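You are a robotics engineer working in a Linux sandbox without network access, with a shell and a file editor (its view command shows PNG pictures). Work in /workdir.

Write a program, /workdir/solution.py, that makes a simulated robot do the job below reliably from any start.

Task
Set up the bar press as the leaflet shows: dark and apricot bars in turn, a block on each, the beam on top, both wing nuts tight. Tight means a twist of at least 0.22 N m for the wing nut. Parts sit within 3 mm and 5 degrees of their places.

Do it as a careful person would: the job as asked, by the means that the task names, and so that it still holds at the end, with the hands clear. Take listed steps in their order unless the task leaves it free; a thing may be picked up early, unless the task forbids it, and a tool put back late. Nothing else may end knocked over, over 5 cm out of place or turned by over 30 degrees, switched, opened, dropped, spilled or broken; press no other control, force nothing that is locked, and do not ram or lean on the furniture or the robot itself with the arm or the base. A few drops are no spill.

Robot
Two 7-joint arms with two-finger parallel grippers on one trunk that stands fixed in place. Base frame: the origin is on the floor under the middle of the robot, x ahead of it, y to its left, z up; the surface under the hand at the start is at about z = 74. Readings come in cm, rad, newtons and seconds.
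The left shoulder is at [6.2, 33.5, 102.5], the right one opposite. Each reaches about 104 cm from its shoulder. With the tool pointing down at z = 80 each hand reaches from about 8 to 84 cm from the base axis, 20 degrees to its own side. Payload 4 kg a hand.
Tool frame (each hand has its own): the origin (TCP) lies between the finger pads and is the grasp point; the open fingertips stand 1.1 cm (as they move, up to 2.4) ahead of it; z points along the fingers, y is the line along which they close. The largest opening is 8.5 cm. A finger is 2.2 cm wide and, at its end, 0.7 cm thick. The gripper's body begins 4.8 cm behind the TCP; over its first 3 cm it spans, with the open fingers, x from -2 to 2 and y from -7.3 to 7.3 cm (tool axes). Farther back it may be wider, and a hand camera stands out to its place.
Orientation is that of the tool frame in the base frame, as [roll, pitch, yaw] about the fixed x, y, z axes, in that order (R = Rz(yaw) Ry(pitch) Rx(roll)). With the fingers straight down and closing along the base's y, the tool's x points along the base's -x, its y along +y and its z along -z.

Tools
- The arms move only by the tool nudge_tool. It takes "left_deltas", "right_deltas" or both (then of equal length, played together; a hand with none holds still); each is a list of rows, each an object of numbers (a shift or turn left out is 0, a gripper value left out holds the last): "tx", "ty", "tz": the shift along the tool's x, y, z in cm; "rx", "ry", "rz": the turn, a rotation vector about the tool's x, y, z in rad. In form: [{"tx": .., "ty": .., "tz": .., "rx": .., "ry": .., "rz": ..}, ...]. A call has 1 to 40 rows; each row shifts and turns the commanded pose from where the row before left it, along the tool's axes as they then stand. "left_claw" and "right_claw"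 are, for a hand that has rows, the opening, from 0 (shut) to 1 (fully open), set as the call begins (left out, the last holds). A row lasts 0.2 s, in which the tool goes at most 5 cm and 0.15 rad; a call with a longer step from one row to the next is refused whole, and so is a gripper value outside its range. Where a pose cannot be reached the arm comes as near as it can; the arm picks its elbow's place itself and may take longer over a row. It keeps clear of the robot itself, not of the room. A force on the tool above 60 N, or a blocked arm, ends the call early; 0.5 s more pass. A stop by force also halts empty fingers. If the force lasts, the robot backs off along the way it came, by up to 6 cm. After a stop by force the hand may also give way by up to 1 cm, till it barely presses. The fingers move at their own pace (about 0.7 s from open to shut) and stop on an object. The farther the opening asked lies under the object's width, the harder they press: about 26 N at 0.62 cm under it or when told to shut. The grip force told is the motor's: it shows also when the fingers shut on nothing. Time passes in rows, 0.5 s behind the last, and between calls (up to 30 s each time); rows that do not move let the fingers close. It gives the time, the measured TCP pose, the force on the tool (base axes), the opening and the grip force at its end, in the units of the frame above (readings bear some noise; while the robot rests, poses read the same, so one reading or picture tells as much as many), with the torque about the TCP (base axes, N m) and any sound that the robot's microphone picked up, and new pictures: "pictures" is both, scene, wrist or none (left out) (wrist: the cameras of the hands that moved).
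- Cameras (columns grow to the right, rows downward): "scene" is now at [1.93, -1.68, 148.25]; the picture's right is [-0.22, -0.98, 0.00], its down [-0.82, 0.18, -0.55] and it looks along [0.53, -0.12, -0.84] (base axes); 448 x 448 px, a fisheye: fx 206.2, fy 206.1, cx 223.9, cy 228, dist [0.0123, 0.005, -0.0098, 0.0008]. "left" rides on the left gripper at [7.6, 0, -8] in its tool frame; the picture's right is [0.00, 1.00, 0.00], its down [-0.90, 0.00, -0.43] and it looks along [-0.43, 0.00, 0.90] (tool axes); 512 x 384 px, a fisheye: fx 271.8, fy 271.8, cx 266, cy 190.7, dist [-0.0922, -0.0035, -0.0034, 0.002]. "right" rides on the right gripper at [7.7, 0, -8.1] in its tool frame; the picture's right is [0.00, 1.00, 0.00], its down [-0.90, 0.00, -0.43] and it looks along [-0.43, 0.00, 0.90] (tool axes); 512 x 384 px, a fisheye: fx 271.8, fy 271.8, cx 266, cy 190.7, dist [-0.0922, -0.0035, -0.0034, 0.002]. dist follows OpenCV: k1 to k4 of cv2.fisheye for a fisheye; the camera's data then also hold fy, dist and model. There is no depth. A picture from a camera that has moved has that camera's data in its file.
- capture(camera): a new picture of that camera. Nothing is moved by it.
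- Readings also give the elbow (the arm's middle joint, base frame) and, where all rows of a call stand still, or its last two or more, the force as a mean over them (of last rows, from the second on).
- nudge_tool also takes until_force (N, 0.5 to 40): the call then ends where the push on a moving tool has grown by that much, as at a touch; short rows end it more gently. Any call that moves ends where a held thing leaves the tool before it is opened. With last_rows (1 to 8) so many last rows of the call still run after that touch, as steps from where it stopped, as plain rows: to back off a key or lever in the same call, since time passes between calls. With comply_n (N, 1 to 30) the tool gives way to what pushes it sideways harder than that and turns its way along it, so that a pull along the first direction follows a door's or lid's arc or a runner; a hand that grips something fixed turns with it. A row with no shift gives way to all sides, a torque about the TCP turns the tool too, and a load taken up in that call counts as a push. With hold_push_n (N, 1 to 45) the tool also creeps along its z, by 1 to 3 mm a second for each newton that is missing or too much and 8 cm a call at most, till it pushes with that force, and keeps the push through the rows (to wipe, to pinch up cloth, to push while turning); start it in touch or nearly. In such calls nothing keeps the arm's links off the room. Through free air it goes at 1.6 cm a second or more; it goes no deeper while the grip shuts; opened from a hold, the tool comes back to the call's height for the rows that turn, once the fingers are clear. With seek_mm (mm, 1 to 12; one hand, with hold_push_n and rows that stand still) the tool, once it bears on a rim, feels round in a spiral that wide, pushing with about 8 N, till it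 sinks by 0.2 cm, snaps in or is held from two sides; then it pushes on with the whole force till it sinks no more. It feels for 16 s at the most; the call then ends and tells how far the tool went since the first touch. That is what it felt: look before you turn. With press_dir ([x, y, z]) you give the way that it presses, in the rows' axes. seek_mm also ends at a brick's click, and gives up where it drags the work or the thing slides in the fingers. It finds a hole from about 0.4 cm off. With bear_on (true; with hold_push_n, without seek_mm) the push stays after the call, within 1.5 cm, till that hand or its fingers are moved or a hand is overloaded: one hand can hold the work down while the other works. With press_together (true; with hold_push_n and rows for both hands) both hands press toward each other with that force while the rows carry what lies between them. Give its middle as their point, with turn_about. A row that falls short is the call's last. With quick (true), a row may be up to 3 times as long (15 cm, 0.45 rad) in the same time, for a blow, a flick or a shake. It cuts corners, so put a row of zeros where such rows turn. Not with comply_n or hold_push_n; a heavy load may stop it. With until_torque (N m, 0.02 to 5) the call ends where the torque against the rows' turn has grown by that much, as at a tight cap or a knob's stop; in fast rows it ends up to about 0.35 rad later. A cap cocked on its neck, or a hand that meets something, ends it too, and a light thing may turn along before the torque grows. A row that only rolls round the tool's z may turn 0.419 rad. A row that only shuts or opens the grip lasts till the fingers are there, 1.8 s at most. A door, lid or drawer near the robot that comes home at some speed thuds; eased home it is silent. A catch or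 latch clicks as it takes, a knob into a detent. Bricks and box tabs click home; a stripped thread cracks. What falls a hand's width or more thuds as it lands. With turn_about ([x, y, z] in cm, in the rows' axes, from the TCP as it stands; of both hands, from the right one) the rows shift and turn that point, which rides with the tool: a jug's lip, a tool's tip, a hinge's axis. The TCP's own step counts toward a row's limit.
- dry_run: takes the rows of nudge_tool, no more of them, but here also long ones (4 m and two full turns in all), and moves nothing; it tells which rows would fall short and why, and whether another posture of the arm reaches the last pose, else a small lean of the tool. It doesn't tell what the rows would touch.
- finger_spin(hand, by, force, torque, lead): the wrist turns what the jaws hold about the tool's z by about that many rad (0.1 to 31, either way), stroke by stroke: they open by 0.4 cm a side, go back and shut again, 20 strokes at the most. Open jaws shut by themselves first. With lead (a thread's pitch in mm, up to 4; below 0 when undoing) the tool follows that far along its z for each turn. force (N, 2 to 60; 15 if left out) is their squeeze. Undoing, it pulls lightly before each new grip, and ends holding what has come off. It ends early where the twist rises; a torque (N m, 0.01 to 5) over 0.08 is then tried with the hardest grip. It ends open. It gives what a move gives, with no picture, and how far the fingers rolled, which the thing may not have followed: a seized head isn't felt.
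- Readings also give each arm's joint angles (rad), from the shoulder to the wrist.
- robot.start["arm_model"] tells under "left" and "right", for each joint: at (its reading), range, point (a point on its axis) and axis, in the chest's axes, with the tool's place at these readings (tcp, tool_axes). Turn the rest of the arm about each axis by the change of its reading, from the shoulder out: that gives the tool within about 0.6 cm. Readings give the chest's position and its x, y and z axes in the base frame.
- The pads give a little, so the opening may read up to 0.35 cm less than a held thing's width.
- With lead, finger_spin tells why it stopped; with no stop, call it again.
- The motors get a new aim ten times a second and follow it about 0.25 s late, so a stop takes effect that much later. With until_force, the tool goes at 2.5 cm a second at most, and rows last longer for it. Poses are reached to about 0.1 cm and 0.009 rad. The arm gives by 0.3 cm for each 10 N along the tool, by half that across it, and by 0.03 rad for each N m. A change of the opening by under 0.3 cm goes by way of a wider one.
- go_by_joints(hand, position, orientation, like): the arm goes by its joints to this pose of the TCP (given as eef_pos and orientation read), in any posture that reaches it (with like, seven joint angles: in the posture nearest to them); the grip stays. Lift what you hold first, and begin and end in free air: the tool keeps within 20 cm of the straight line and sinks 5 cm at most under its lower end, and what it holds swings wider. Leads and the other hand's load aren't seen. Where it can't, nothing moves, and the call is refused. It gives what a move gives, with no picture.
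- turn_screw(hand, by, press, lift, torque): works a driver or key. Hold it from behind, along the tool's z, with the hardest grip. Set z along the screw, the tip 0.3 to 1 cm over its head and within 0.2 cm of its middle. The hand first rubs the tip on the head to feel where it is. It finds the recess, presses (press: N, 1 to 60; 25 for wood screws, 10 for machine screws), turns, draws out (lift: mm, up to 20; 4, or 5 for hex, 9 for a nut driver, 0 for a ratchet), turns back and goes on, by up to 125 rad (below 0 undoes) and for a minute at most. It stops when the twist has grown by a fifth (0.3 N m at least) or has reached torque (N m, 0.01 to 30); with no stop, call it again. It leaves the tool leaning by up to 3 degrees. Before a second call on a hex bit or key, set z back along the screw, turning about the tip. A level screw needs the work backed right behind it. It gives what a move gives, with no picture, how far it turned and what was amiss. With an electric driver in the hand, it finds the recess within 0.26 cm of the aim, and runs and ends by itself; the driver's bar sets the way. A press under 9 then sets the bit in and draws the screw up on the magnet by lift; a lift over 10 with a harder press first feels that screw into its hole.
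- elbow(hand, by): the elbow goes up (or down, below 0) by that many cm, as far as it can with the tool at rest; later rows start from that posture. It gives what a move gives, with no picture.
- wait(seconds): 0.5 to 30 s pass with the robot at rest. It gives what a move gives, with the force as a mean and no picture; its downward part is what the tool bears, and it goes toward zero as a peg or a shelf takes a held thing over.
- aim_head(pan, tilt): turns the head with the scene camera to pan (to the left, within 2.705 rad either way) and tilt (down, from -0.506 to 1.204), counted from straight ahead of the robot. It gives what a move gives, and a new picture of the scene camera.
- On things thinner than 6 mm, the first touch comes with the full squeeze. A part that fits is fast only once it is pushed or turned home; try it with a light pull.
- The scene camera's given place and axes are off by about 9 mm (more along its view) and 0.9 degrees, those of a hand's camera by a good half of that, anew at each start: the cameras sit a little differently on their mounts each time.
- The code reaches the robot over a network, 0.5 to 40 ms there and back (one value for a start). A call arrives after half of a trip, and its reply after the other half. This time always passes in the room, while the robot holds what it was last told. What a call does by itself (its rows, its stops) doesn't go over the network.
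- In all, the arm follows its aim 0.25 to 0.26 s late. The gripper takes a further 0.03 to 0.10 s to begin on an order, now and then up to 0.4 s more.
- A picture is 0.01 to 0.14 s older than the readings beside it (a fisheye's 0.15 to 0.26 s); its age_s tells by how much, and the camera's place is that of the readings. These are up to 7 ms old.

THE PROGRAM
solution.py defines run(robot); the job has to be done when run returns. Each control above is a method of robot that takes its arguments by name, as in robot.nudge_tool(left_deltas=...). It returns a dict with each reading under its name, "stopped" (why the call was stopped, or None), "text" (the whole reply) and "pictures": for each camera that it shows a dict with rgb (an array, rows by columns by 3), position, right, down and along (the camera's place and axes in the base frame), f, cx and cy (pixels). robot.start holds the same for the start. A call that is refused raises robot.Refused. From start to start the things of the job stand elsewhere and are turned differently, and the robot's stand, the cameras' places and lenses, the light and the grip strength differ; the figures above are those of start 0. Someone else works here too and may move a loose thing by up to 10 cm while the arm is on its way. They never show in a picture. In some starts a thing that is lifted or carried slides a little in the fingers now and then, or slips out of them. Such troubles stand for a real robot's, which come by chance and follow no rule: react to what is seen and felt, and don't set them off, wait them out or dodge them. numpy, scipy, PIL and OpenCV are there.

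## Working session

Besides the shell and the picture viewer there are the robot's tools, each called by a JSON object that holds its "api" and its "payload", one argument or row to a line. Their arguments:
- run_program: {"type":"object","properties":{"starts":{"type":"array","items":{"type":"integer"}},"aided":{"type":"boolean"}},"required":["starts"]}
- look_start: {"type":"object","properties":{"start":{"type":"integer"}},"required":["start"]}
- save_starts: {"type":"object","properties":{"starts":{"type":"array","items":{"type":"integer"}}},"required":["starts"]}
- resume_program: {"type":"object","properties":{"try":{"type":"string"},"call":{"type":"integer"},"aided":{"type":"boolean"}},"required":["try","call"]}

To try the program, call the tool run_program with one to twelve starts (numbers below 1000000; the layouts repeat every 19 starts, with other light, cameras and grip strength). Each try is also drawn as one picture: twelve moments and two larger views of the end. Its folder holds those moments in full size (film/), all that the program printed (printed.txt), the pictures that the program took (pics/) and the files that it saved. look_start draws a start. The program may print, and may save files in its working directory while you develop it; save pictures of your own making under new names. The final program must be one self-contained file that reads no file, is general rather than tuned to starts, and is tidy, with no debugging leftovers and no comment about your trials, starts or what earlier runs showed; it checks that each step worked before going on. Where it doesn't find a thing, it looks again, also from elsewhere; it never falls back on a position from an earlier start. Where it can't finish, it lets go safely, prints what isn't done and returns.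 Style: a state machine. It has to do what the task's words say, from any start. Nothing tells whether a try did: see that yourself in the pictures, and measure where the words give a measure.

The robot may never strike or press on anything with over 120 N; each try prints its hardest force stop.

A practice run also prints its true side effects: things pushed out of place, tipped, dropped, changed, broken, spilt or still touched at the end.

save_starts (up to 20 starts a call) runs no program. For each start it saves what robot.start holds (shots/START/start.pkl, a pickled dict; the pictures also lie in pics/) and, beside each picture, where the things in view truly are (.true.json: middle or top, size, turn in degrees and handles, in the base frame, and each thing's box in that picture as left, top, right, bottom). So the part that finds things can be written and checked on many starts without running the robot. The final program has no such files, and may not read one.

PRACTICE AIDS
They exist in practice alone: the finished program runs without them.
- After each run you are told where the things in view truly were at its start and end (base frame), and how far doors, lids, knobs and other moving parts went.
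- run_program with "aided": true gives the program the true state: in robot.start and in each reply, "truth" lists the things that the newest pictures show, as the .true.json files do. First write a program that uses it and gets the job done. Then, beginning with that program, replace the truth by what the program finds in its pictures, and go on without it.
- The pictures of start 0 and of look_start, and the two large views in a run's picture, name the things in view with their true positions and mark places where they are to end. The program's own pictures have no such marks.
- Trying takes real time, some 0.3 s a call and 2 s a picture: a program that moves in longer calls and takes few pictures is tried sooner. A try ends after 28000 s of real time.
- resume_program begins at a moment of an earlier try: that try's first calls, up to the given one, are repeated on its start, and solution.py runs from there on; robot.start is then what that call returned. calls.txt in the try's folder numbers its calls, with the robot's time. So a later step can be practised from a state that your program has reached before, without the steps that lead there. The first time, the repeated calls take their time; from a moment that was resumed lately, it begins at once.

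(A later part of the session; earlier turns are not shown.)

```bash
cd /workdir && cat src/b_view.py src/c_fit.py
```

```text
# ---------------------------------------------------------------- pictures

class View:
    """A picture from a hand camera. `mounts` holds, by hand, the correction of the camera's given pose."""

    def __init__(self, picture, hand, tool, opening, mounts):
        self.hand, self.tool, self.opening, self.mounts = hand, tool, opening, mounts
        self.rgb = np.asarray(picture["rgb"]).astype(np.float32)
        self.given = shift(*picture["position"])
        self.given[:3, :3] = np.array([picture["right"], picture["down"], picture["along"]]).T
        self.focal = np.array([picture["f"], picture.get("fy", picture["f"])])
        self.centre = np.array([picture["cx"], picture["cy"]])
        self.lens = np.r_[np.array(picture["dist"])[::-1], 1.0]
        self.gripper = np.concatenate([finger_boxes(opening), PALM_BOXES]) + [[-0.15], [0.15]]
        self.tones, self.likenesses = None, {}

    @property
    def camera(self):
        return self.given @ self.mounts[self.hand]

    def pixels(self, local):
        """Fisheye projection of points in the camera's own frame."""
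        radius = np.hypot(local[..., 0], local[..., 1]) + 1e-12
        angle = np.arctan2(radius, local[..., 2])
        bent = angle * np.polyval(self.lens, np.minimum(angle, 1.5) ** 2)
        return self.centre + self.focal * local[..., :2] * (bent / radius)[..., None]

    def project(self, points):
        return self.pixels(apply(inverse(self.camera), points))

    def sees(self, points, things=()):
        """Which points are in the picture, hidden neither by the gripper nor by one of the things."""
        eye = self.camera[:3, 3]
        pixels = self.project(points)
        seen = ((pixels > 5) & (pixels < np.array(self.rgb.shape[1::-1]) - 6)).all(-1)
        seen &= np.linalg.norm(pixels - self.centre, axis=-1) < 0.9 * self.focal[0]
        rays = points - eye
        reach = 1 - 0.1 / np.linalg.norm(rays, axis=-1)
        for pose, boxes in [(self.tool, self.gripper)] + [(t.pose, t.shape.boxes) for t in things]:
            seen &= ~ray_hits(boxes, apply(inverse(pose), eye), rays @ pose[:3, :3], reach)
        return seen

    def likeness(self, colour):
        """How well each pixel agrees with a colour, from 0 to 1."""
        if self.tones is None:
            logs = np.log(self.rgb + 6)
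            ground = level_grid(around(self.camera[:3, 3], 30), 1.0, MAT_Z)
            ground = ground[self.sees(ground) & (ground[..., 0] > WORK_AREA[0][0] + 10)]
            grey = sample(logs, self.project(ground)[None])[0]
            red, green, blue = np.moveaxis(logs - np.median(grey, axis=0), -1, 0)
            self.tones = dict(light=green, warm=red - blue, ruddy=red - 2 * green + blue)
        if colour not in self.likenesses:
            self.likenesses[colour] = colour(**self.tones).astype(np.float32)
        return self.likenesses[colour]


def level_grid(area, cell, z):
    """The middles of the cells of a level grid over ((x from, to), (y from, to)), in rows of x."""
    ticks = [np.arange(low + cell / 2, high, cell) for low, high in area]
    return np.stack(np.meshgrid(*ticks, [z], indexing="ij"), -1)[:, :, 0]


def around(point, radius):
    return np.round(point[:2])[:, None] + (-radius, radius)


def sample(image, pixels):
    pixels = pixels.astype(np.float32)
    return cv2.remap(image, pixels[..., 0], pixels[..., 1], cv2.INTER_LINEAR, borderMode=cv2.BORDER_REPLICATE)



def ramp(values, low, high):
    return ((values - low) / (high - low)).clip(0, 1)


def golden(light, warm, ruddy):
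    """Pale wood, and apricot too."""
    return ramp(warm + 0.3 * np.minimum(light, 0) - ruddy, 0.1, 0.45)


def apricot(light, warm, ruddy):
    return ramp(warm + 0.5 * light - ruddy, 0.5, 0.9)


def brown(light, warm, ruddy):
    return ramp(warm + 2 * ruddy - 0.3 * light, 0.1, 0.55) * ramp(ruddy - 0.1 * warm, -0.03, 0.04) * ramp(light, -2, -1.5)


def white(light, warm, ruddy):
    return ramp(light - np.maximum(warm - 0.1, 0), 0.0, 0.55)


def printed(light, warm, ruddy):
    return np.maximum(ramp(light, 0.1, 0.35), golden(light, warm, ruddy))


def bluish(light, warm, ruddy):
    return ramp(-warm, -0.12, 0.18)


def busy(light, warm, ruddy):
    """Small glints and shades, as on a shiny nut."""
    return np.sqrt(np.maximum(cv2.cornerMinEigenVal(np.float32(light.clip(-1.2, 1)), 9, 3), 0))


def steel(light, warm, ruddy):
    return ramp(light - np.maximum(warm - 0.1, 0), -0.5, 0.8) - brown(light, warm, ruddy)


class Plan:
    """The views laid over one another on a level plane; what lies at that level shows sharply."""

    CELL = 0.25

    def __init__(self, views, area, z, things=()):
        self.points = level_grid(area, self.CELL, z)
        coarse = level_grid(area, 1.0, z)
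        self.layers = []
        for view in views:
            rays = view.camera[:3, 3] - coarse
            weight = cv2.erode(view.sees(coarse, things) * rays[..., 2] ** 4 / (rays ** 2).sum(-1) ** 3, None)
            if weight.any():
                self.layers.append([view] + [cv2.resize(a.astype(np.float32), self.points.shape[1::-1])
                                             for a in (view.project(coarse), weight)])
        self.weight = sum((weight for _, _, weight in self.layers), np.full(self.points.shape[:2], 1e-9))

    def paint(self, colour):
        return sum(sample(view.likeness(colour), pixels) * weight for view, pixels, weight in self.layers) / self.weight

    def respond(self, picture, stencil, yaws):
        """The best answer of the picture to a stencil at each place, and the yaw that gives it.

        A stencil is a list of (weight, boxes): it adds up the weighted means over those areas.
        """
        radius = np.ceil(max(np.linalg.norm(np.array(boxes), axis=-1).max() for _, boxes in stencil))
        cells = level_grid(around(np.zeros(2), radius + self.CELL / 2), self.CELL, 0)
        best, best_yaw = np.full(picture.shape, -np.inf), np.zeros(picture.shape)
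        for yaw in yaws:
            turned = apply(turn(z=-yaw), cells.reshape(-1, 3))
            covers = [(weight, ramp(-box_distance(np.array(boxes), turned), -0.12, 0.12)) for weight, boxes in stencil]
            kernel = sum(weight * cover / cover.sum() for weight, cover in covers).reshape(cells.shape[:2])
            answer = cv2.filter2D(picture.astype(np.float32), -1, kernel.astype(np.float32))
            best_yaw[answer > best] = yaw
            best = np.maximum(best, answer)
        return best * cv2.erode(np.float32(self.weight > 1e-6), np.ones((13, 13))), best_yaw
# ---------------------------------------------------------------- fitting shapes to pictures

ALL_FREE = np.array([1, 1, 1, 0.2, 0.2, 0.2])
LEVEL = np.array([1, 1, 1, 0, 0, 0.2])
FIXED_HEIGHT = np.array([1, 1, 0, 0, 0, 0.2])
MOUNT_SPREAD = np.array([0.6, 0.6, 0.6, 0.015, 0.015, 0.015])


def visible_edges(view, thing, others, outline_only):
    """The edge samples of a thing that the view shows well, with the way outward across each."""
    shape = thing.shape
    eye = apply(inverse(thing.pose), view.camera[:3, 3])
    rays = shape.points - eye
    across = unit(np.cross(rays, shape.tangents))
    widths = np.einsum("nfk,nk->nf", shape.faces, across)
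    across *= np.where(widths.sum(1) > 0, -1, 1)[:, None]
    outline = widths.prod(1) >= 0
    inward = unit(shape.faces).sum(1)
    points = shape.points + shape.rounding * (inward + np.where(outline[:, None], across, -unit(inward)))
    if outline_only:
        keep = outline & ~ray_hits(shape.boxes, eye, rays + 0.2 * across)
    else:
        facing = np.einsum("nfk,nk->nf", shape.faces[:, ::-1], rays) > 0
        pixels_wide = np.abs(widths) * view.focal[0] / np.linalg.norm(rays, axis=1)[:, None]
        keep = ~(facing & (pixels_wide > 0.6) & (pixels_wide < 2.0)).any(1)
    keep &= view.sees(apply(thing.pose, shape.points), [thing, *others])
    return points[keep], across[keep]


def find_edges(view, thing, reach, others=(), colour=None):
    """Looks across each visible edge, `reach` pixels to both sides, for the step in the picture.

    With `colour`, only the outline is sought, where that colour ends.
    Gives the edge points, the pixels found, the directions searched, and which were found.
    """
    points, across = visible_edges(view, thing, others, colour is not None)
    if not len(points):
        return points, np.zeros((0, 2)), np.zeros((0, 2)), np.zeros(0, bool)
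    pixels = view.project(apply(thing.pose, points))
    normals = unit(view.project(apply(thing.pose, points + 0.01 * across)) - pixels)
    offsets = np.arange(-reach - 1, reach + 1.01, 0.5)
    line = pixels[:, None] + offsets[:, None] * normals[:, None]
    sideways = normals[:, None, ::-1] * (1, -1)
    image = view.rgb if colour is None else view.likeness(colour)
    profile = sum(sample(image, line + k * sideways) for k in range(-2, 3)) / 5
    slope = profile[:, :-2] - profile[:, 2:]
    slope = np.linalg.norm(slope, axis=2) / 8 if colour is None else slope / 0.1
    inner = slope[:, 1:-1]
    peaks = inner * ((inner >= slope[:, :-2]) & (inner > slope[:, 2:]) & (inner > 1))
    best = (peaks * np.exp(-(offsets[2:-2] / reach) ** 2)).argmax(1)
    before, at, after = (slope[np.arange(len(best)), best + k] for k in range(3))
    offset = offsets[best + 2] + (0.25 * (before - after) / np.minimum(before - 2 * at + after, -1e-6)).clip(-0.5, 0.5)
    return points, pixels + offset[:, None] * normals, normals, peaks.max(1) > 0


def fit(thing, views, reaches, spread=ALL_FREE, others=(), colour=None, calibrate=(), axes=None):
    """Moves the thing's pose until its edges lie on those in the views.

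    `spread` tells how far each of the six freedoms may be off, in the thing's own axes. The cameras of the
    hands in `calibrate` are corrected along with it. Gives the share of the edges that then match.
    """
    origin = shift(*thing.middle) @ turn(z=heading(thing.pose)) if axes is None else axes
    within = inverse(origin) @ thing.pose
    spread = np.concatenate([spread] + [MOUNT_SPREAD] * len(calibrate))
    mounts = views[0].mounts
    first_mounts = dict(mounts)

    def errors(values, clues):
        steps = (values * spread).reshape(-1, 6)
        thing.pose = origin @ small_step(steps[0]) @ within
        for hand, step in zip(calibrate, steps[1:]):
            mounts[hand] = first_mounts[hand] @ small_step(step)
        return np.concatenate([((view.project(apply(thing.pose, points[found])) - pixels[found]) * normals[found]).sum(1)
                               for view, (points, pixels, normals, found) in zip(views, clues)])

    values, free = np.zeros(len(spread)), np.flatnonzero(spread)
    for reach in reaches:
        clues = [find_edges(view, thing, reach, others, colour) for view in views]
        error = errors(values, clues)
        jacobian = np.array([errors(values + 1e-3 * np.eye(len(values))[k], clues) - error for k in free]).T / 1e-3
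        step = np.zeros(len(free))
        for scale in (reach / 2, reach / 4, reach / 4, reach / 5):
            weighted = jacobian.T / (1 + ((error + jacobian @ step) / scale) ** 2)
            step = -np.linalg.solve(weighted @ jacobian + np.eye(len(free)), weighted @ error + values[free])
        values[free] += step
        error = errors(values, clues)
    return (np.abs(error) < 0.8).sum() / max(20, sum(len(clue[0]) for clue in clues))
```

```bash
cd /workdir && cat src/d_arms.py src/f_grips.py
```

```text
# ---------------------------------------------------------------- arms

class Setback(Exception):
    """A step did not work out; the text says how."""


class Kinematics:
    """One arm with its elbow on top, to tell beforehand which poses it reaches."""

    UPPER_ARM, FOREARM, WRIST_TO_TCP = 42.1, 31.4, 31.0

    def __init__(self, start, hand):
        model = start["arm_model"][hand]
        chest = shift(*start["chest position"])
        chest[:3, :3] = np.array(start["chest axes"]).T
        self.limits = np.array(model["range"])
        self.shoulder = apply(chest, [*model["point"][0][:2], model["point"][1][2]])
        self.sense = np.sign(model["axis"][0][2])

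    def wrist(self, pose):
        """The wrist as seen from the shoulder."""
        return pose[:3, 3] - self.WRIST_TO_TCP * pose[:3, 2] - self.shoulder

    def bearing(self, pose):
        x, y, _ = self.wrist(pose)
        return np.arctan2(y, x)

    def posture(self, pose):
        """The seven joint angles for a pose; the arm is stretched out if the pose is too far."""
        wrist, upper, fore = self.wrist(pose), self.UPPER_ARM, self.FOREARM
        bend = np.arccos(np.clip((wrist @ wrist - upper ** 2 - fore ** 2) / (2 * upper * fore), -1, 1))
        lean = np.arctan2(np.hypot(*wrist[:2]), wrist[2]) - np.arctan2(fore * np.sin(bend), upper + fore * np.cos(bend))
        hand = inverse(turn(z=self.bearing(pose)) @ turn(y=lean + bend)) @ pose @ HALF_TURN
        twist, flex, roll = np.arctan2(hand[1, 2], hand[0, 2]), np.arccos(hand[2, 2]), np.arctan2(hand[2, 1], -hand[2, 0])
        return np.array([self.sense * self.bearing(pose), lean, 0, bend, -self.sense * twist, flex, -self.sense * roll])

    def spare(self, pose):
        """How much room the joints have left at the pose, in rad; below zero if it is too little."""
        joints = self.posture(pose)
        low = np.maximum(self.limits[:, 0] + 0.2, (-2.0, -9, -9, -9, -1.7, 0.2, -9))
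        high = np.minimum(self.limits[:, 1] - (0, 0.2, 0, 0.05, 0, 0.1, 0.2), (2.0, 9, 9, 9, 1.7, 9, 9))
        return min((joints - low).min(), (high - joints).min())

    def within_reach(self, pose):
        """The pose, drawn level toward the shoulder as far as is needed to reach it easily."""
        wrist = self.wrist(pose)
        excess = np.hypot(*wrist[:2]) - np.sqrt(72.0 ** 2 - wrist[2] ** 2)
        return shift(*-max(excess, 0) * unit(wrist[:2])) @ pose


def tool_pose(position, yaw, pitch=0.0):
    """Fingers down with the camera toward `yaw`; a pitch above zero lifts the camera's view."""
    return shift(*position) @ turn(z=yaw + np.pi) @ turn(y=-pitch) @ FINGERS_DOWN


def view_pose(target, distance, yaw, slant=0.0):
    """The tool pose whose camera sees the target, clear of the fingers, `slant` off the vertical."""
    pose = tool_pose((0, 0, 0), yaw, slant - 0.26)
    pose[:3, 3] = target - apply(pose, (7.6 - 0.26 * distance, 0, 0.966 * distance - 8))
    return pose


class Arms:
    """The robot's two arms and hand cameras, with the newest readings."""

    MAX_ROWS = 40

    def __init__(self, robot):
        self.robot, self.reading = robot, dict(robot.start)
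        self.kinematics = {hand: Kinematics(robot.start, hand) for hand in HANDS}
        self.mounts = {hand: np.eye(4) for hand in HANDS}

    def call(self, tool, **arguments):
        try:
            reply = getattr(self.robot, tool)(**arguments)
        except self.robot.Refused as refusal:
            raise Setback(f"{tool} was refused: {refusal}") from None
        self.reading.update(reply)
        return reply

    def pose(self, hand):
        pose = shift(*self.reading[f"{hand}_eef_pos"])
        pose[:3, :3] = Rotation.from_euler("xyz", self.reading[f"{hand}_orientation"]).as_matrix()
        return pose

    def joints(self, hand):
        return np.array(self.reading[f"{hand}_joint angles"])

    def opening(self, hand):
        return self.reading[f"{hand}_grip_width"]

    def force(self, hand):
        return np.array(self.reading[f"{hand}_wrist_force"])

    def torque(self, hand):
        return np.array(self.reading[f"{hand}_ft_torque"])

    def wait(self, seconds=0.5):
        self.call("wait", seconds=seconds)

    def look(self, *hands):
        """A picture from each of these hands, once the arms are at rest."""
        self.wait()
        return [View(self.robot.capture(camera=hand)["pictures"][hand], hand, self.pose(hand),
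                     self.opening(hand), self.mounts) for hand in hands]

    def leg(self, hand, start, goal, speed):
        """Poses from start to goal, a row apart. The hand rolls the way round that its last joint allows."""
        arm = self.kinematics[hand]
        roll = wrap(heading(goal) - heading(start))
        if abs(roll) > 0.3:
            last_joint = self.joints(hand)[6] + arm.sense * (
                wrap(heading(start) - heading(self.pose(hand))) + roll - arm.bearing(goal) + arm.bearing(self.pose(hand)))
            roll -= arm.sense * 2 * np.pi * np.round(last_joint / (2 * np.pi))
        tilt = rotation_vector(inverse(turn(z=roll) @ start) @ goal)
        travel = goal[:3, 3] - start[:3, 3]
        swing = np.linalg.norm(tilt) + abs(roll)
        count = int(np.ceil(max(np.linalg.norm(travel) / speed, swing / min(0.14, 0.07 * speed), 1)))
        ramp = np.minimum(np.arange(1, count + 4), np.arange(count + 3, 0, -1)).clip(max=3) if count > 2 else np.ones(count)
        poses = []
        for share in np.cumsum(ramp) / ramp.sum():
            pose = turn(z=share * roll) @ start @ turn(*share * tilt)
            pose[:3, 3] = start[:3, 3] + share * travel
            poses.append(pose)
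        return poses

    @staticmethod
    def row(step):
        values = np.r_[step[:3, 3], rotation_vector(step)]
        return dict(zip(("tx", "ty", "tz", "rx", "ry", "rz"), values.tolist()))

    def nudge(self, rows, **options):
        """Plays the rows of each hand; tells why the robot stopped early, or None."""
        count = max(map(len, rows.values()))
        for first in range(0, count, self.MAX_ROWS):
            chunk = {f"{hand}_deltas": (steps + [{}] * count)[first:min(first + self.MAX_ROWS, count)]
                     for hand, steps in rows.items()}
            stopped = self.call("nudge_tool", **chunk, **options)["stopped"]
            if stopped:
                return stopped
        return None

    def move(self, routes, speed=4.5, **options):
        """Takes each hand along its list of poses, `speed` cm a row."""
        rows = {}
        for hand, route in routes.items():
            poses = [self.pose(hand)]
            for goal in route:
                poses += self.leg(hand, poses[-1], goal, speed)
            rows[hand] = [self.row(inverse(a) @ b) for a, b in zip(poses, poses[1:])]
        return self.nudge(rows, **options)

    def take_posture(self, hand, goal):
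        """Goes to a pose in free air by the joints, which puts the elbow on top."""
        self.call("go_by_joints", hand=hand, position=goal[:3, 3].tolist(),
                  orientation=Rotation.from_matrix(goal[:3, :3]).as_euler("xyz").tolist(),
                  like=self.kinematics[hand].posture(goal).tolist())



    def settle(self, hand, goal, tolerance=0.025):
        """Creeps up on a pose in free air until the readings agree with it."""
        for _ in range(5):
            distance, angle = gap(self.pose(hand), goal)
            if distance < tolerance and angle < tolerance / 8:
                break
            self.nudge({hand: [self.row(inverse(self.pose(hand)) @ goal)]})

    def set_opening(self, hand, opening):
        self.nudge({hand: [{}]}, **{f"{hand}_claw": float(np.clip(opening / FULL_OPENING, 0, 1))})
# ---------------------------------------------------------------- grips and places

@dataclass
class Grip:
    """The tool's pose in a thing's frame, the width between the pads, and how awkward the grip is."""
    pose: np.ndarray
    width: float
    cost: float

    def boxes(self, gap_each_side):
        return hand_boxes(self.opening(gap_each_side), self.width)

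    def opening(self, gap_each_side):
        return min(self.width + 2 * gap_each_side, FULL_OPENING)


def grips(point, across, width, depths, degrees, cost=0.0):
    """Grips that close along the axis `across` and come at the point from above or at an angle about that axis."""
    axes = {"x": turn(z=np.pi / 2), "y": np.eye(4), "z": turn(x=np.pi / 2)}[across]
    return [Grip(shift(*point) @ axes @ turn(z=flip) @ turn(y=np.radians(angle)) @ FINGERS_DOWN
                 @ shift(z=depth - fingertip_reach(width)), width, cost + 1.5 * (depths[0] - depth))
            for flip in (0, np.pi) for angle in degrees for depth in depths]


LEANS = (0, -7, 7, -15, 15, -25, 25, -35, 35)
ALL_ROUND = range(-180, 180, 15)
FITTING_GRIPS = {
    WALL: grips((0, 0, 3.5), "y", 1.0, [1.0], LEANS),
    PLATE: [grip for x in (0, -2.3, 2.3) for grip in grips((x, 0, 2.8), "y", 0.3, [0.9], LEANS, 0.2 * abs(x))],
    BAR: [grip for x in (0, -1.6, 1.6) for grip in grips((x, 0, 1.6), "y", 3.0, [0.5, 0.25], LEANS, 0.3 * abs(x))],
    BLOCK: grips((0, 0, 2.9), "y", 1.5, [0.8, 0.4], LEANS),
    BEAM: grips((0, 0, 0.9), "y", 2.76, [0.6, 0.3], LEANS),
    NUT: grips((0, 0, 0.7), "y", 1.72, [0.45, 0.25], LEANS[:5]),
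}
UPSIDE_DOWN = {shape: shift(z=shape.high[2]) @ turn(x=np.pi) for shape in (WALL, PLATE, BAR, BEAM)}


def same_poses(shape, pose):
    """All the poses in which the shape looks as it does in this one."""
    if shape is WALL:
        return [pose, pose @ UPSIDE_DOWN[WALL] @ HALF_TURN]
    poses = [pose, pose @ HALF_TURN]
    return poses + [p @ UPSIDE_DOWN[shape] for p in poses if shape in UPSIDE_DOWN]


@dataclass(eq=False)
class Place:
    """Where a part goes, in the base's frame. It meets the press `entry` above its seat, and is let go up to `drop` above."""
    name: str
    seat: np.ndarray
    entry: float
    drop: float = 0.0
    part: Thing = None


def places():
    """The parts' places in the leaflet's order. The base's x points to the robot's left."""
    across, cells = turn(z=np.pi / 2), SLOT_PITCH * np.array([1.5, 0.5, -0.5, -1.5])
    return ([Place("wall", turn(z=yaw) @ shift(0, GROOVE_Y, -GROOVE_DEPTH), GROOVE_DEPTH) for yaw in (0, np.pi)]
            + [Place("plate", shift(k * SLOT_PITCH) @ across, MOULD_TOP) for k in (0, 1, -1, 2, -2)]
            + [Place(name, shift(x) @ across, MOULD_TOP, 3.0) for name, x in zip(["dark bar", "apricot bar"] * 2, cells)]
            + [Place("block", shift(x, 0, 2.0) @ across, MOULD_TOP - 2.0) for x in cells]
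            + [Place("beam", shift(z=SHOULDER_TOP), STUD_TOP - SHOULDER_TOP)]
            + [Place("nut", shift(x, 0, STUD_TOP), 0.0) for x in (-STUD_X, STUD_X)])


@dataclass
class Transfer:
    """A way to carry a thing: the hand, its grip, and the pose in which the thing is let go."""
    thing: Thing
    hand: str
    grip: Grip
    goal: np.ndarray
    cost: float
```

```bash
cd /workdir && cat src/e_find.py src/h_job.py; echo ------; cat src/g_cell.py | head -30
```

```text
# ---------------------------------------------------------------- finding things

@dataclass
class Kind:
    """How to find one kind of thing: it shows as `stencil` in `colour` on the plan at height `level`.

    `rests` are the poses it may have, from that spot of the plan; `spread` tells how far it may be off them.
    """
    shape: Shape
    colour: object
    outline: object
    level: float
    stencil: list
    rests: list
    yaws: tuple = (0, 180)
    least_match: float = 0.45


def patch(length, width, margin=1.0):
    """The stencil of a rectangle with these half sizes that stands out from what is around it."""
    sides = [box(length, (s * (width + 0.3), s * (width + 0.3 + margin)), 1) for s in (-1, 1)]
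    ends = [box((s * (length + 0.3), s * (length + 0.3 + margin)), width, 1) for s in (-1, 1)]
    return [(1, [box(length, width, 1)]), (-0.6, sides), (-0.4, ends)]


def resting(shape, spread, *rolls):
    """Poses of the shape lying over the origin, rolled by these degrees, each with the spread."""
    poses = [turn(x=np.radians(roll)) @ shift(*-shape.middle) for roll in rolls]
    return [(shift(z=-apply(pose, shape.corners)[:, 2].min()) @ pose, spread) for pose in poses]


MAT_STENCIL = [(2 * side, [box(42, (s * 18, s * (18 - 2 * side)), 1) for s in (-1, 1)]) for side in (1, -1)]
MAT_STENCIL += [(2 * side, [box((s * 42, s * (42 - 3 * side)), 18, 1) for s in (-1, 1)]) for side in (1, -1)]
BAR_RESTS = resting(BAR, LEVEL, 0, 90) + resting(BAR, ALL_FREE, 0, 35, -35)
BLOCK_RESTS = resting(BLOCK, LEVEL, 0, 90, -90, 111.8, -111.8, 180) + resting(BLOCK, ALL_FREE, 0, 30, -30)
NUT_RESTS = [(turn(z=yaw) @ pose, spread) for yaw in np.arange(0, np.pi, np.pi / 8)
             for pose, spread in resting(NUT, LEVEL, 0) + resting(NUT, ALL_FREE, 90, -90)]
GROUND = ("table", "mat", "tray")
KINDS = {
    "leaflet": Kind(LEAFLET, printed, white, 74.6, [(1, [box(21, (0.2, 4), 1)]), (-1.5, [box(21, (-2.5, -0.2), 1)])],
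                    [(shift(z=0.6) @ turn(x=-np.pi / 6), FIXED_HEIGHT * 3)], (-120, -60)),
    "mat": Kind(MAT, bluish, bluish, MAT_Z, MAT_STENCIL, [(shift(z=MAT_Z - TABLE_Z), FIXED_HEIGHT)], (70, 110), 0.15),
    "tray": Kind(TRAY, white, white, 76.2, patch(12, 5.75), [(np.eye(4), FIXED_HEIGHT)], least_match=0.3),
    "base": Kind(BASE, golden, golden, 77.7, patch(12.8, 6.6), [(shift(z=BASE_HEIGHT), ALL_FREE)]),
    "wall": Kind(WALL, white, None, 80.3, patch(8.8, 0.5),
                 [(shift(z=0.5) @ turn(z=yaw), FIXED_HEIGHT) for yaw in (0, np.pi)]),
    "plate": Kind(PLATE, steel, None, 79.4, patch(4.35, 0.15, 1.2), [(shift(z=0.4), FIXED_HEIGHT)]),
    "beam": Kind(BEAM, brown, brown, 76.6, patch(12.6, 1.4), resting(BEAM, LEVEL, 0) + resting(BEAM, ALL_FREE, 0)),
    "apricot bar": Kind(BAR, apricot, golden, 76.6, patch(3.8, 1.3), BAR_RESTS),
    "block": Kind(BLOCK, golden, golden, 76.8, patch(3.9, 1.5), BLOCK_RESTS),
    "dark bar": Kind(BAR, brown, brown, 76.6, patch(3.8, 1.3), BAR_RESTS),
    "nut": Kind(NUT, busy, None, 76.0, [(1, [box(0.8, 0.8, 1)])], NUT_RESTS, (0, 1), 0.2),
}


def on_ground(point, things):
    """The spot of the table, mat or tray under a point."""
    for name, level in (("tray", MAT_Z + 0.4), ("mat", MAT_Z)):
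        if any(t.distance(np.array([[*point[:2], level - 0.1]]))[0] < 0 for t in things if t.name == name):
            return np.array([*point[:2], level])
    return np.array([*point[:2], TABLE_Z])


def best_views(views, thing, others, count=5):
    """The nearest views that show a good part of the thing."""
    points = apply(thing.pose, thing.shape.corners)
    showing = [view for view in views if view.sees(points, others).mean() > 0.3 + 0.4 * (thing.shape.high[0] < 5)]
    return sorted(showing, key=lambda view: np.linalg.norm(view.camera[:3, 3] - thing.middle))[:count]


def neighbours(thing, things, reach):
    points = apply(thing.pose, wireframe(thing.shape.boxes, 3))
    return [other for other in things if other is not thing and other.name not in GROUND and other.distance(points).min() < reach]


def refine(thing, views, things, spread):
    """Fits a thing that is roughly placed; gives the share of its edges that match."""
    kind, others = KINDS[thing.name], neighbours(thing, things, 12)
    views = best_views(views, thing, others)
    if len(views) < 2:
        return 0.0
    if kind.outline:
        fit(thing, views, (14, 9, 6, 4), spread, others, kind.outline)
    else:
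        fit(thing, views, (7, 5) if thing.shape is NUT else (4,), spread, others)
    return fit(thing, views, (3, 2, 2), spread, others) - 0.05 * (spread[3] > 0)


def find(name, views, area, things, count):
    """Up to `count` things of a kind in the area, apart from the known things; the clearest first."""
    kind = KINDS[name]
    plan = Plan(views, area, kind.level, [t for t in things if t.name in ("leaflet", "shoulder bar")])
    yaws = np.radians(np.arange(*kind.yaws, max(1.5, 30 / kind.shape.high[0])))
    answer, yaw = plan.respond(plan.paint(kind.colour), kind.stencil, yaws)
    found, taken = [], things
    for _ in range(count + 8):
        for thing in taken:
            near = answer > 0.1
            if thing.name == name or thing.name not in GROUND and name not in GROUND:
                answer[near] *= thing.distance(plan.points[near], plumb=True) > 1.2
        peak = np.unravel_index(answer.argmax(), answer.shape)
        strength, spot = answer[peak], shift(*on_ground(plan.points[peak], things)) @ turn(z=yaw[peak])
        if strength < 0.15 or sum(score > 2 * strength + kind.least_match + 0.2 for score, _ in found) >= count:
            break
        answer[np.linalg.norm(plan.points - plan.points[peak], axis=-1) < 3] = 0
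        taken = [Thing(name, kind.shape, spot @ rest) for rest, _ in kind.rests]
        matches = [refine(guess, views, things, spread) for guess, (_, spread) in zip(taken, kind.rests)]
        DEBUG.append((name, spot[:2, 3], round(float(strength), 2), np.round(matches, 2)))
        taken = [taken[np.argmax(matches)]] if max(matches) > kind.least_match else []
        found += [(max(matches) + 2 * strength, thing) for thing in taken]
    return [thing for _, thing in sorted(found, key=lambda pair: -pair[0])[:count]]


DEBUG = []
# ---------------------------------------------------------------- the job

SURVEY = {"left": [(36, 36), (64, 36), (64, 10), (36, 10)], "right": [(36, -16), (64, -16), (64, -44), (36, -44)]}
STOCK = {"wall": 2, "plate": 5, "beam": 1, "apricot bar": 2, "block": 4, "dark bar": 2, "nut": 2}


class Job(Cell):
    """Each state is a method that gives the next one."""

    def __init__(self, robot):
        super().__init__(robot)
        self.views, self.base = [], None

    def sweep(self, back=0.0):
        views = []
        for spots in zip(*SURVEY.values()):
            poses = {hand: view_pose(np.array([x - back, y, MAT_Z]), 36, 0, 0.09 + back / 30)
                     for hand, (x, y) in zip(HANDS, spots)}
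            if views:
                self.arms.move({hand: [pose] for hand, pose in poses.items()})
            else:
                for hand, pose in poses.items():
                    self.arms.take_posture(hand, pose)
            views += self.arms.look(*HANDS)
        self.busy = set(HANDS)
        return views

    def survey(self):
        self.views = self.sweep()
        for name in ("leaflet", "base"):
            self.things += find(name, self.views, WORK_AREA, self.things, 1)
        self.base, = self.named("base")
        return self.calibrate

    def calibrate(self):
        for hand in reversed(HANDS):
            for yaw, slant in ((1.9, 0.5), (0, 0.15), (-1.9, 0.45)):
                pose = self.vantage(hand, self.base.pose[:3, 3], 27, yaw * np.array([1, 0.7, 0.4]),
                                    slant + np.array([0, 0.2, 0.4]))
                if pose is not None:
                    self.views.append(self.look_from(hand, pose))
        views = best_views(self.views, self.base, [], 12)
        fit(self.base, views, (20, 14, 10, 6), colour=golden, calibrate=HANDS)
        match = fit(self.base, views, (4, 3, 2, 2), calibrate=HANDS)
        log("calibrated", match, self.base.pose[:3, 3], heading(self.base.pose))
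        return self.take_stock

    def take_stock(self):
        for name in ("mat", "tray"):
            self.things += find(name, self.views, WORK_AREA, self.things, 1)
        self.area = np.round(self.named("mat")[0].pose[:2, 3])[:, None] + ((-20, 42), (-64, 48))
        for name, count in STOCK.items():
            found = find(name, self.views, self.area, self.things, count)
            self.things += found
            if name == "plate":
                self.things += [Thing("rack", RACK, thing.pose) for thing in self.named("wall", "plate")]
            log(name, [thing.middle.round(1).tolist() for thing in found])
        return None
------
# ---------------------------------------------------------------- moving about the table

PARKS = {"left": tool_pose((32, 48, 104), 0.5), "right": tool_pose((32, -48, 104), -0.5)}
CARRY_Z = 94.0


class Cell:
    """The arms among the known things. One hand works while the other is parked."""

    def __init__(self, robot):
        self.arms = Arms(robot)
        self.things = [TABLE, SHOULDER_BAR]
        self.busy = set(HANDS)

    def named(self, *names):
        return [thing for thing in self.things if thing.name in names]

    def is_free(self, hand, pose, opening=FULL_OPENING, margin=1.0):
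        return (self.arms.kinematics[hand].spare(pose) > 0
                and clearance(hand_boxes(opening), pose, self.things) > margin)

    def raised(self, hand, pose, height):
        return self.arms.kinematics[hand].within_reach(shift(z=max(0, height - pose[2, 3])) @ pose)

    def route(self, hand, goal):
        """Up, across and down; higher across if the leaflet is in the way."""
        start = self.arms.pose(hand)
        distance, angle = gap(start, goal)
        if distance < 3 and angle < 0.2:
            return [goal]
```

```bash
cd /workdir && cat next/g_cell.py next/job_tail.py; cat devrun.py ex6.py build.sh dev.py t3.py
```

```text
# ---------------------------------------------------------------- moving about the table

PARKS = {"left": tool_pose((32, 48, 104), 0.5), "right": tool_pose((32, -48, 104), -0.5)}
FREE_AIR_Z = 87.5


class Cell:
    """The arms among the known things. One hand works while the other is parked."""

    def __init__(self, robot):
        self.arms = Arms(robot)
        self.things = [TABLE, SHOULDER_BAR]
        self.loads = {}
        self.busy = set(HANDS)

    def named(self, *names):
        return [thing for thing in self.things if thing.name in names]

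    def is_free(self, hand, pose, margin=1.0):
        return (self.arms.kinematics[hand].spare(pose) > 0
                and clearance(hand_boxes(FULL_OPENING), pose, self.things) > margin)

    def raised(self, hand, pose, floor):
        """The pose lifted until the hand and its load are above the floor."""
        corners = hand_boxes(self.arms.opening(hand)).reshape(-1, 3)
        corners = np.concatenate([corners, corners * (-1, -1, 1)])
        if hand in self.loads:
            corners = np.concatenate([corners, apply(self.loads[hand].pose, self.loads[hand].shape.corners)])
        lift = floor - apply(pose, corners)[:, 2].min()
        return self.arms.kinematics[hand].within_reach(shift(z=lift) @ pose) if lift > 0.7 else pose

    def route(self, hand, goal):
        """Up, across and down; higher across if the leaflet is in the way."""
        start = self.arms.pose(hand)
        for floor in FREE_AIR_Z + np.array([0, 7, 14]):
            up, over = self.raised(hand, start, floor), self.raised(hand, goal, floor)
            across = self.arms.leg(hand, up, over, 4.5)
            if all(clearance(hand_boxes(FULL_OPENING), pose, self.named("leaflet")) > 1 for pose in across[::2]):
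                break
        return [pose for pose, end in ((up, start), (over, goal)) if pose is not end] + [goal]

    def park(self, hand):
        if hand in self.busy:
            self.go(hand, self.route(hand, PARKS[hand]))
            self.busy.remove(hand)

    def go(self, hand, route, **options):
        stopped = self.arms.move({hand: route}, **options)
        if stopped:
            raise Setback(f"the {hand} arm was stopped on its way: {stopped}")

    def travel(self, hand, goal, opening=None):
        """Takes the hand to a pose in free air, with the other hand out of the way."""
        self.park(other_hand(hand))
        self.busy.add(hand)
        self.go(hand, self.route(hand, goal), **claw(hand, opening))
        if gap(self.arms.pose(hand), goal)[0] > 1.5:
            raise Setback(f"the {hand} arm did not get where it should")

    def look_from(self, hand, pose):
        self.travel(hand, pose, FULL_OPENING)
        return self.arms.look(hand)[0]

    def vantage(self, hand, target, distance, yaws, slants, sideways=0.0):
        """The first free pose that shows the target; yaws count from the way the shoulder faces it."""
        x, y, _ = target - self.arms.kinematics[hand].shoulder
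        for yaw, slant, farther in itertools.product(yaws, slants, (0, 5)):
            pose = view_pose(target, distance + farther, np.arctan2(y, x) + yaw, slant) @ shift(y=sideways)
            if self.is_free(hand, pose):
                return pose
        return None

    def strain(self, hand, pose):
        """How awkward a pose is for the arm; infinite if it is out of reach."""
        spare = self.arms.kinematics[hand].spare(pose)
        return 2 * np.arccos(min(1, -pose[2, 2])) + 2 * max(0, 0.4 - spare) if spare > 0 else np.inf

    def plan(self, thing, goals, choices, drop=0.0):
        """The easiest transfer of the thing to one of the goals in which the hand touches nothing else, or None."""
        options = []
        for hand, grip in itertools.product(HANDS, choices):
            tool = thing.pose @ grip.pose
            if tool[2, 2] < -0.4 and (cost := grip.cost + self.strain(hand, tool)) < np.inf:
                options += [Transfer(thing, hand, grip, goal, cost + self.strain(hand, shift(z=4) @ goal @ grip.pose))
                            for goal in goals if (goal @ grip.pose)[2, 2] < -0.4]
        others, crowded = [other for other in self.things if other is not thing], []
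        for option in sorted(options, key=lambda option: option.cost):
            grip = option.grip
            if option.cost == np.inf or any(grip is known for known in crowded):
                continue
            if clearance(grip.boxes(0.45), thing.pose @ grip.pose, self.things) < 0.12:
                crowded.append(grip)
                continue
            for height in np.arange(drop * 0.8, drop + 0.01, 0.1):
                goal = shift(z=height) @ option.goal
                if clearance(grip.boxes(0.25), goal @ grip.pose, others) > 0.15:
                    return replace(option, goal=goal)
        return None

    def feel(self, hand, travel, force, step=0.4):
        """Moves the hand by a vector, `step` cm a row, till it meets that force. Tells whether it did."""
        count = max(1, int(np.ceil(np.linalg.norm(travel) / step)))
        row = self.arms.row(shift(*np.array(travel) @ self.arms.pose(hand)[:3, :3] / count))
        return self.arms.nudge({hand: [row] * count}, until_force=force) is not None


def other_hand(hand):
    return HANDS[1 - HANDS.index(hand)]

    # ------------------------------------------------------------ fetching a part

    def loose(self, name):
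        return [thing for thing in self.named(name) if all(place.part is not thing for place in self.places)]

    def plan_fitting(self, part):
        goals = same_poses(part.shape, self.base.pose @ self.place.seat)
        if part.shape is NUT:
            goals = [goals[0] @ turn(z=yaw) for yaw in np.arange(0, 2 * np.pi, np.pi / 6)]
        return self.plan(part, goals, FITTING_GRIPS[part.shape], self.place.drop)

    def choose(self):
        self.place = next((place for place in self.places if place.part is None), None)
        if self.place is None:
            return None
        parts = self.loose(self.place.name)
        plans = [plan for plan in map(self.plan_fitting, parts) if plan]
        self.transfer = min(plans, key=lambda plan: plan.cost, default=None)
        self.part = self.transfer.thing if plans else parts[0]
        return self.inspect

    def inspect(self):
        """Looks at the part from both sides, since it may have been moved, and plans how to take it."""
        target = self.part.middle
        hand = min(HANDS, key=lambda hand: np.linalg.norm(target - self.arms.kinematics[hand].shoulder))
        yaw = 0.0
        if self.transfer:
            hand, tool = self.transfer.hand, self.part.pose @ self.transfer.grip.pose
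            yaw = wrap(heading(tool) - self.arms.kinematics[hand].bearing(tool))
        poses = [self.vantage(hand, target, 21, yaw * np.array([1, 0.5, 0]), (0.26, 0.55, 0.8), side) for side in (-8, 8)]
        self.views = [self.look_from(hand, pose) for pose in poses if pose is not None]
        self.things.remove(self.part)
        DEBUG.clear()
        found = find(self.part.name, self.views, around(target, 6), self.things, 1)
        log("inspect", self.part.name, hand, [d[2:] for d in DEBUG[:2]])
        if not found:
            raise Setback(f"the {self.part.name} is not where it was")
        self.part, = found
        self.things.append(self.part)
        log("  moved by", self.part.middle - target, "tilt", np.degrees(np.arccos(self.part.pose[2, 2].clip(-1, 1))))
        self.transfer = self.plan_fitting(self.part)
        if not self.transfer:
            raise Setback("no plan")
        return self.pick

    def pick(self):
        hand, grip, part = self.transfer.hand, self.transfer.grip, self.part
        self.travel(hand, part.pose @ grip.pose @ shift(z=-3.5), grip.opening(0.45 if part.shape is PLATE else 0.7))
        view, = self.arms.look(hand)
        before = part.middle
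        match = fit(part, self.views + [view], (4, 2, 2), LEVEL, neighbours(part, self.things, 12))
        log("  hover", hand, self.transfer.cost, grip.pose[:3, 3], match, part.middle - before, fit(part, [view], (2,), LEVEL * 1e-4), self.arms.opening(hand))
        tool = part.pose @ grip.pose
        self.arms.settle(hand, tool @ shift(z=-2.2), 0.05)
        if self.feel(hand, 2.2 * tool[:3, 2], 6):
            log("  touched", self.arms.pose(hand)[:3, 3] - tool[:3, 3], self.arms.force(hand))
        log("  at grip", (inverse(tool) @ self.arms.pose(hand))[:3, 3], self.arms.force(hand))
        self.arms.set_opening(hand, 0)
        log("  closed", (inverse(tool) @ self.arms.pose(hand))[:3, 3], self.arms.force(hand), self.arms.opening(hand), self.arms.reading[f"{hand}_gripper_force"])
        if abs(self.arms.opening(hand) - grip.width + 0.1) > 0.3:
            raise Setback(f"the {part.name} is not between the fingers")
        slip = inverse(self.arms.pose(hand)) @ tool
        self.things.remove(part)
        self.loads[hand] = Thing(part.name, part.shape, shift(slip[0, 3], 0, slip[2, 3]) @ inverse(grip.pose))
        self.go(hand, [shift(z=3.5) @ self.arms.pose(hand)], speed=1.0)
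        log("  lifted", self.arms.force(hand), self.arms.opening(hand))
        return self.align

    # ------------------------------------------------------------ fitting a part

    def held(self, hand):
        load = self.loads[hand]
        return Thing(load.name, load.shape, self.arms.pose(hand) @ load.pose)

    def tool_at(self, height):
        """The tool's pose with its load that far above the seat."""
        load = self.loads[self.transfer.hand]
        seats = same_poses(load.shape, self.base.pose @ shift(z=height) @ self.place.seat)
        if load.shape is NUT:
            seats = [seats[0] @ turn(z=heading(inverse(seats[0]) @ self.transfer.goal))]
        return min(seats, key=lambda seat: gap(seat, self.transfer.goal)[1]) @ inverse(load.pose)

    def measure(self, hand):
        view, = self.arms.look(hand)
        held, before = self.held(hand), self.base.pose
        parts = [place.part for place in self.places if place.part]
        match = fit(self.base, [view], (6, 3, 2), FIXED_HEIGHT, parts + [held])
        step = inverse(before) @ self.base.pose
        log("  base", match, step[:3, 3], heading(step) * 10)
        for part in parts:
            part.pose = self.base.pose @ inverse(before) @ part.pose
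        for place in self.places[:2]:
            if place.part:
                match = fit(place.part, [view], (4, 2, 2), FIXED_HEIGHT * 0.3, [p for p in parts if p is not place.part] + [held, self.base])
                step = inverse(self.base.pose @ place.seat) @ place.part.pose
                log("  wall", match, step[:3, 3], heading(step) * 10)
        before = held.pose
        match = fit(held, [view], (6, 3, 2), np.array([0.05, 0.02, 0.02, 0, 0.01, 0.003]), axes=view.tool)
        log("  load", match, (inverse(view.tool) @ held.pose @ inverse(before) @ view.tool)[:3, 3], rotation_vector(inverse(view.tool) @ held.pose @ inverse(before) @ view.tool) * 10)

    def align(self):
        hand = self.transfer.hand
        self.travel(hand, self.tool_at(self.place.entry + 1.5))
        self.measure(hand)
        self.arms.settle(hand, self.tool_at(self.place.entry + 0.35))
        self.measure(hand)
        return self.insert

    def insert(self):
        hand, place = self.transfer.hand, self.place
        seat = self.tool_at(0)
        def state(tag):
            step = inverse(self.base.pose) @ self.arms.pose(hand) @ inverse(seat) @ self.base.pose
            log("  " + tag, (self.arms.pose(hand)[:3, 3] - seat[:3, 3]) @ self.base.pose[:3, :3], heading(step) * 10, self.arms.force(hand), self.arms.torque(hand), self.arms.reading["stopped"])
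        self.arms.settle(hand, self.tool_at(place.entry + 0.3))
        state("settled")
        blocked = self.feel(hand, (0, 0, -0.7), 3, 0.1)
        state("entered")
        if blocked:
            raise Setback("blocked")
        release = self.transfer.goal[2, 3] - (self.base.pose @ place.seat)[2, 3] if place.drop else -0.3
        self.feel(hand, (0, 0, seat[2, 3] + release - self.arms.pose(hand)[2, 3]), 5, 0.2)
        state("seated")
        return self.release

    def release(self):
        hand = self.transfer.hand
        self.arms.set_opening(hand, self.transfer.grip.opening(0.3))
        load = self.loads.pop(hand)
        self.place.part = Thing(load.name, load.shape, self.base.pose @ self.place.seat)
        self.things.append(self.place.part)
        self.go(hand, [shift(z=3) @ self.arms.pose(hand)], speed=1.5)
        return self.choose
import pickle, os, time, traceback
np.set_printoptions(precision=2, suppress=True, linewidth=200)
LOG = open('log.txt', 'w')
JOB = []
def log(*a):
    print(f"[{JOB[0].arms.reading['clock']:.0f}s #{JOB[0].arms.robot.calls}]", *[round(float(x), 3) if isinstance(x, (float, np.floating)) else x for x in a], file=LOG, flush=True)
class Counted:
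    def __init__(self, robot): self.r, self.calls, self.start, self.Refused, self.shots = robot, 0, robot.start, robot.Refused, []
    def __getattr__(self, name):
        def call(**k):
            self.calls += 1
            reply = getattr(self.r, name)(**k)
            if name == 'capture':
                A = JOB[0].arms; h = k['camera']
                pickle.dump((reply['pictures'][h], h, A.pose(h), A.opening(h)), open(f'view{self.calls:04d}.pkl', 'wb'))
            return reply
        return call
SHAPES = dict(BASE=BASE, WALL=WALL, PLATE=PLATE, BAR=BAR, BLOCK=BLOCK, BEAM=BEAM, NUT=NUT, MAT=MAT, TRAY=TRAY, LEAFLET=LEAFLET, RACK=RACK, TABLE=TABLE.shape, SB=SHOULDER_BAR.shape)
def dump(job):
    nm = {id(v): k for k, v in SHAPES.items()}
    idx = lambda t: next((i for i, x in enumerate(job.things) if x is t), None)
    pickle.dump(job.arms.mounts, open('mounts.pkl', 'wb'))
    pickle.dump(dict(things=[(t.name, nm[id(t.shape)], t.pose) for t in job.things], mounts=dict(job.arms.mounts), parts=[idx(p.part) for p in job.places],
                     area=job.area, busy=job.busy, start={k: v for k, v in job.arms.reading.items() if k != 'pictures'}, calls=job.arms.robot.calls),
                open(f'state{job.arms.robot.calls:04d}.pkl', 'wb'))
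def restore(robot, path):
    d = pickle.load(open(path, 'rb'))
    c = Counted(robot); c.start = {**d['start'], **robot.start}; c.calls = d['calls']
    job = Job(c); JOB.append(job)
    job.things = [Thing(n, SHAPES[s], p) for n, s, p in d['things']]
    job.arms.mounts.update(d['mounts']); job.area = d['area']; job.busy = d['busy']; job.base, = job.named('base')
    for p, i in zip(job.places, d['parts']): p.part = None if i is None else job.things[i]
    return job
def begin(robot):
    if robot.start['clock'] > 1:
        job = restore(robot, open('/workdir/resume.txt').read().strip()); return job, job.choose
    job = Job(Counted(robot)); JOB.append(job); return job, job.survey
def run(robot):
    job, state = begin(robot)
    try:
        while state:
            if state == job.choose:
                dump(job)
                if sum(p.part is not None for p in job.places) >= int(open('/workdir/upto.txt').read()): break
            state = state()
    except Setback as e:
        log('SETBACK', e); print('SETBACK', e)
#!/bin/bash
# usage: build.sh [extra files]  -> solution.py
cd /workdir
python - "$@" <<'P'
import sys,glob
parts=[open(f).read().strip('\n') for f in sorted(glob.glob('src/*.py'))+sys.argv[1:]]
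open('solution.py','w').write('\n\n\n'.join(parts)+'\n')
P
python -c "import ast;ast.parse(open('solution.py').read())" && wc -l solution.py
import pickle,glob,json,time
for f in sorted(glob.glob('/workdir/src/*.py')): exec(compile(open(f).read(),f,'exec'))
from PIL import Image
np.set_printoptions(precision=2,suppress=True,linewidth=160)
def load(path):
    m={h:np.eye(4) for h in HANDS}
    return [View(*v,m) for v in pickle.load(open(path,'rb'))],m
def truth(s):
    seen={}
    for c in ('scene','left','right'):
        for t in json.load(open(f'/workdir/shots/{s%19}/pics/000_{c}.true.json'))['things']: seen[(t['name'],tuple(t['centre']))]=t
    return list(seen.values())
def u8(a): return np.clip(a,0,255).astype(np.uint8)
def save(ims,out='/workdir/v/a.png',cols=3):
    ims=[u8(i if i.ndim==3 else np.dstack([i]*3)) for i in ims]
    h=max(i.shape[0] for i in ims);w=max(i.shape[1] for i in ims);rows=-(-len(ims)//cols)
    S=np.zeros((rows*h,cols*w,3),np.uint8)
    for k,i in enumerate(ims): S[k//cols*h:k//cols*h+i.shape[0],k%cols*w:k%cols*w+i.shape[1]]=i
    Image.fromarray(S).save(out)
def overlay(v,things,s=2,at=None,half=(60,80)):
    im=u8(cv2.resize(v.rgb,None,fx=s,fy=s,interpolation=cv2.INTER_CUBIC)).copy()
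    for t in things:
        P=apply(t.pose,t.shape.points); P=P[v.sees(P,things)]
        for u in v.project(P): cv2.circle(im,tuple(int(a) for a in np.round((u*s+(s-1)/2)*4)),3,(0,255,0),-1,cv2.LINE_AA,2)
    if at is not None:
        u=np.clip(v.project(np.array(at,float)),0,511);u=(u*s).astype(int);b=200*s;im=cv2.copyMakeBorder(im,b,b,b,b,0)
        im=im[u[1]+b-half[0]*s:u[1]+b+half[0]*s,u[0]+b-half[1]*s:u[0]+b+half[1]*s]
    return im
def data(s):
    V,m=load(sorted(glob.glob(f'/workdir/runs/00[89]_start{s}/views.pkl'))[-1])
    import os
    if os.path.exists(f'/workdir/v/mounts{s}.pkl'): m.update(pickle.load(open(f'/workdir/v/mounts{s}.pkl','rb'))[0])
    return V
LAY=[s for s in range(19) if s!=1]
def things_of(s):
    sh={k:v.shape for k,v in KINDS.items()}; sh['rack']=RACK; sh['table']=TABLE.shape; sh['shoulder bar']=SHOULDER_BAR.shape
    return [Thing(n,sh[n],p) for n,p in pickle.load(open(f'/workdir/v/things{s}.pkl','rb'))]
def run_views(d):
    m=pickle.load(open(f'{d}/mounts.pkl','rb')) if glob.glob(f'{d}/mounts.pkl') else {h:np.eye(4) for h in HANDS}
    return {int(f[-8:-4]):View(*pickle.load(open(f,'rb')),m) for f in sorted(glob.glob(f'{d}/view*.pkl'))}
def facing(v,c,half=3.2,res=55,normal=None,up=(0,0,1)):
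    """picture rectified on a plane through c; red ticks every cm"""
    n=unit(v.camera[:3,3]-c) if normal is None else unit(np.array(normal,float)); r=unit(np.cross(up,n)); u=np.cross(n,r)
    t=np.arange(-half,half,1/res); G=c+t[None,:,None]*r-t[:,None,None]*u
    px=v.project(G).astype(np.float32); im=u8(cv2.remap(v.rgb,px[...,0],px[...,1],cv2.INTER_CUBIC)).copy()
    for k in np.arange(-int(half),int(half)+.1,.5):
        i=int(round((k+half)*res)); L=4+6*(k%1==0)+8*(k==0)
        if 0<=i<len(t): im[:L,i]=im[i,:L]=im[-L:,i]=im[i,-L:]=(255,0,0)
    return im
exec(open('/workdir/dev.py').read())
import sys
NAME={'press base':'base','side wall':'wall','cross plate':'plate','press block':'block'}
def log(*a): pass
for s in sys.argv[1:]:
    if '_' in s: V=list(run_views('runs/'+s).values())[:14]; s=int(s.split('start')[1])%19
    else: s=int(s); V=data(s)
    class R: start=pickle.load(open(f'shots/{s}/start.pkl','rb'))
    t0=time.time(); DEBUG.clear(); job=Job(R); job.views=V; job.sweep=lambda *a:V; job.arms.mounts=V[0].mounts
    job.survey(); job.take_stock(); things=job.things
    pickle.dump([(t.name,t.pose) for t in things],open(f'v/things{s}.pkl','wb')); pickle.dump(DEBUG,open(f'v/dbg{s}.pkl','wb'))
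    out=[]
    for t in truth(s):
        n=NAME.get(t['name'],t['name']); c=[x for x in things if x.name==n]
        if not c: out.append(('none',n)); continue
        x=min(c,key=lambda x:np.linalg.norm(x.middle-t['centre'])); e=np.linalg.norm(x.middle-t['centre']); tilt=np.degrees(np.arccos(x.pose[2,2]))
        if 'bar' in n: tilt=min(tilt,180-tilt); t['tilt']=min(t['tilt'],180-t['tilt'])
        if e>.35 or abs(tilt-t['tilt'])>5: out.append((n,t['centre'],t['tilt'],(x.middle-t['centre']).round(2).tolist(),round(tilt)))
    print(s,round(time.time()-t0),len(things),'slots',[round(np.degrees(heading(t.pose))) for t in things if t.name=='wall'],[(t.name[0],*t.middle[:2].round().astype(int).tolist(),round(np.degrees(np.arccos(t.pose[2,2])))) for t in things if t.name in('mat','nut','beam')],out,flush=True)
```

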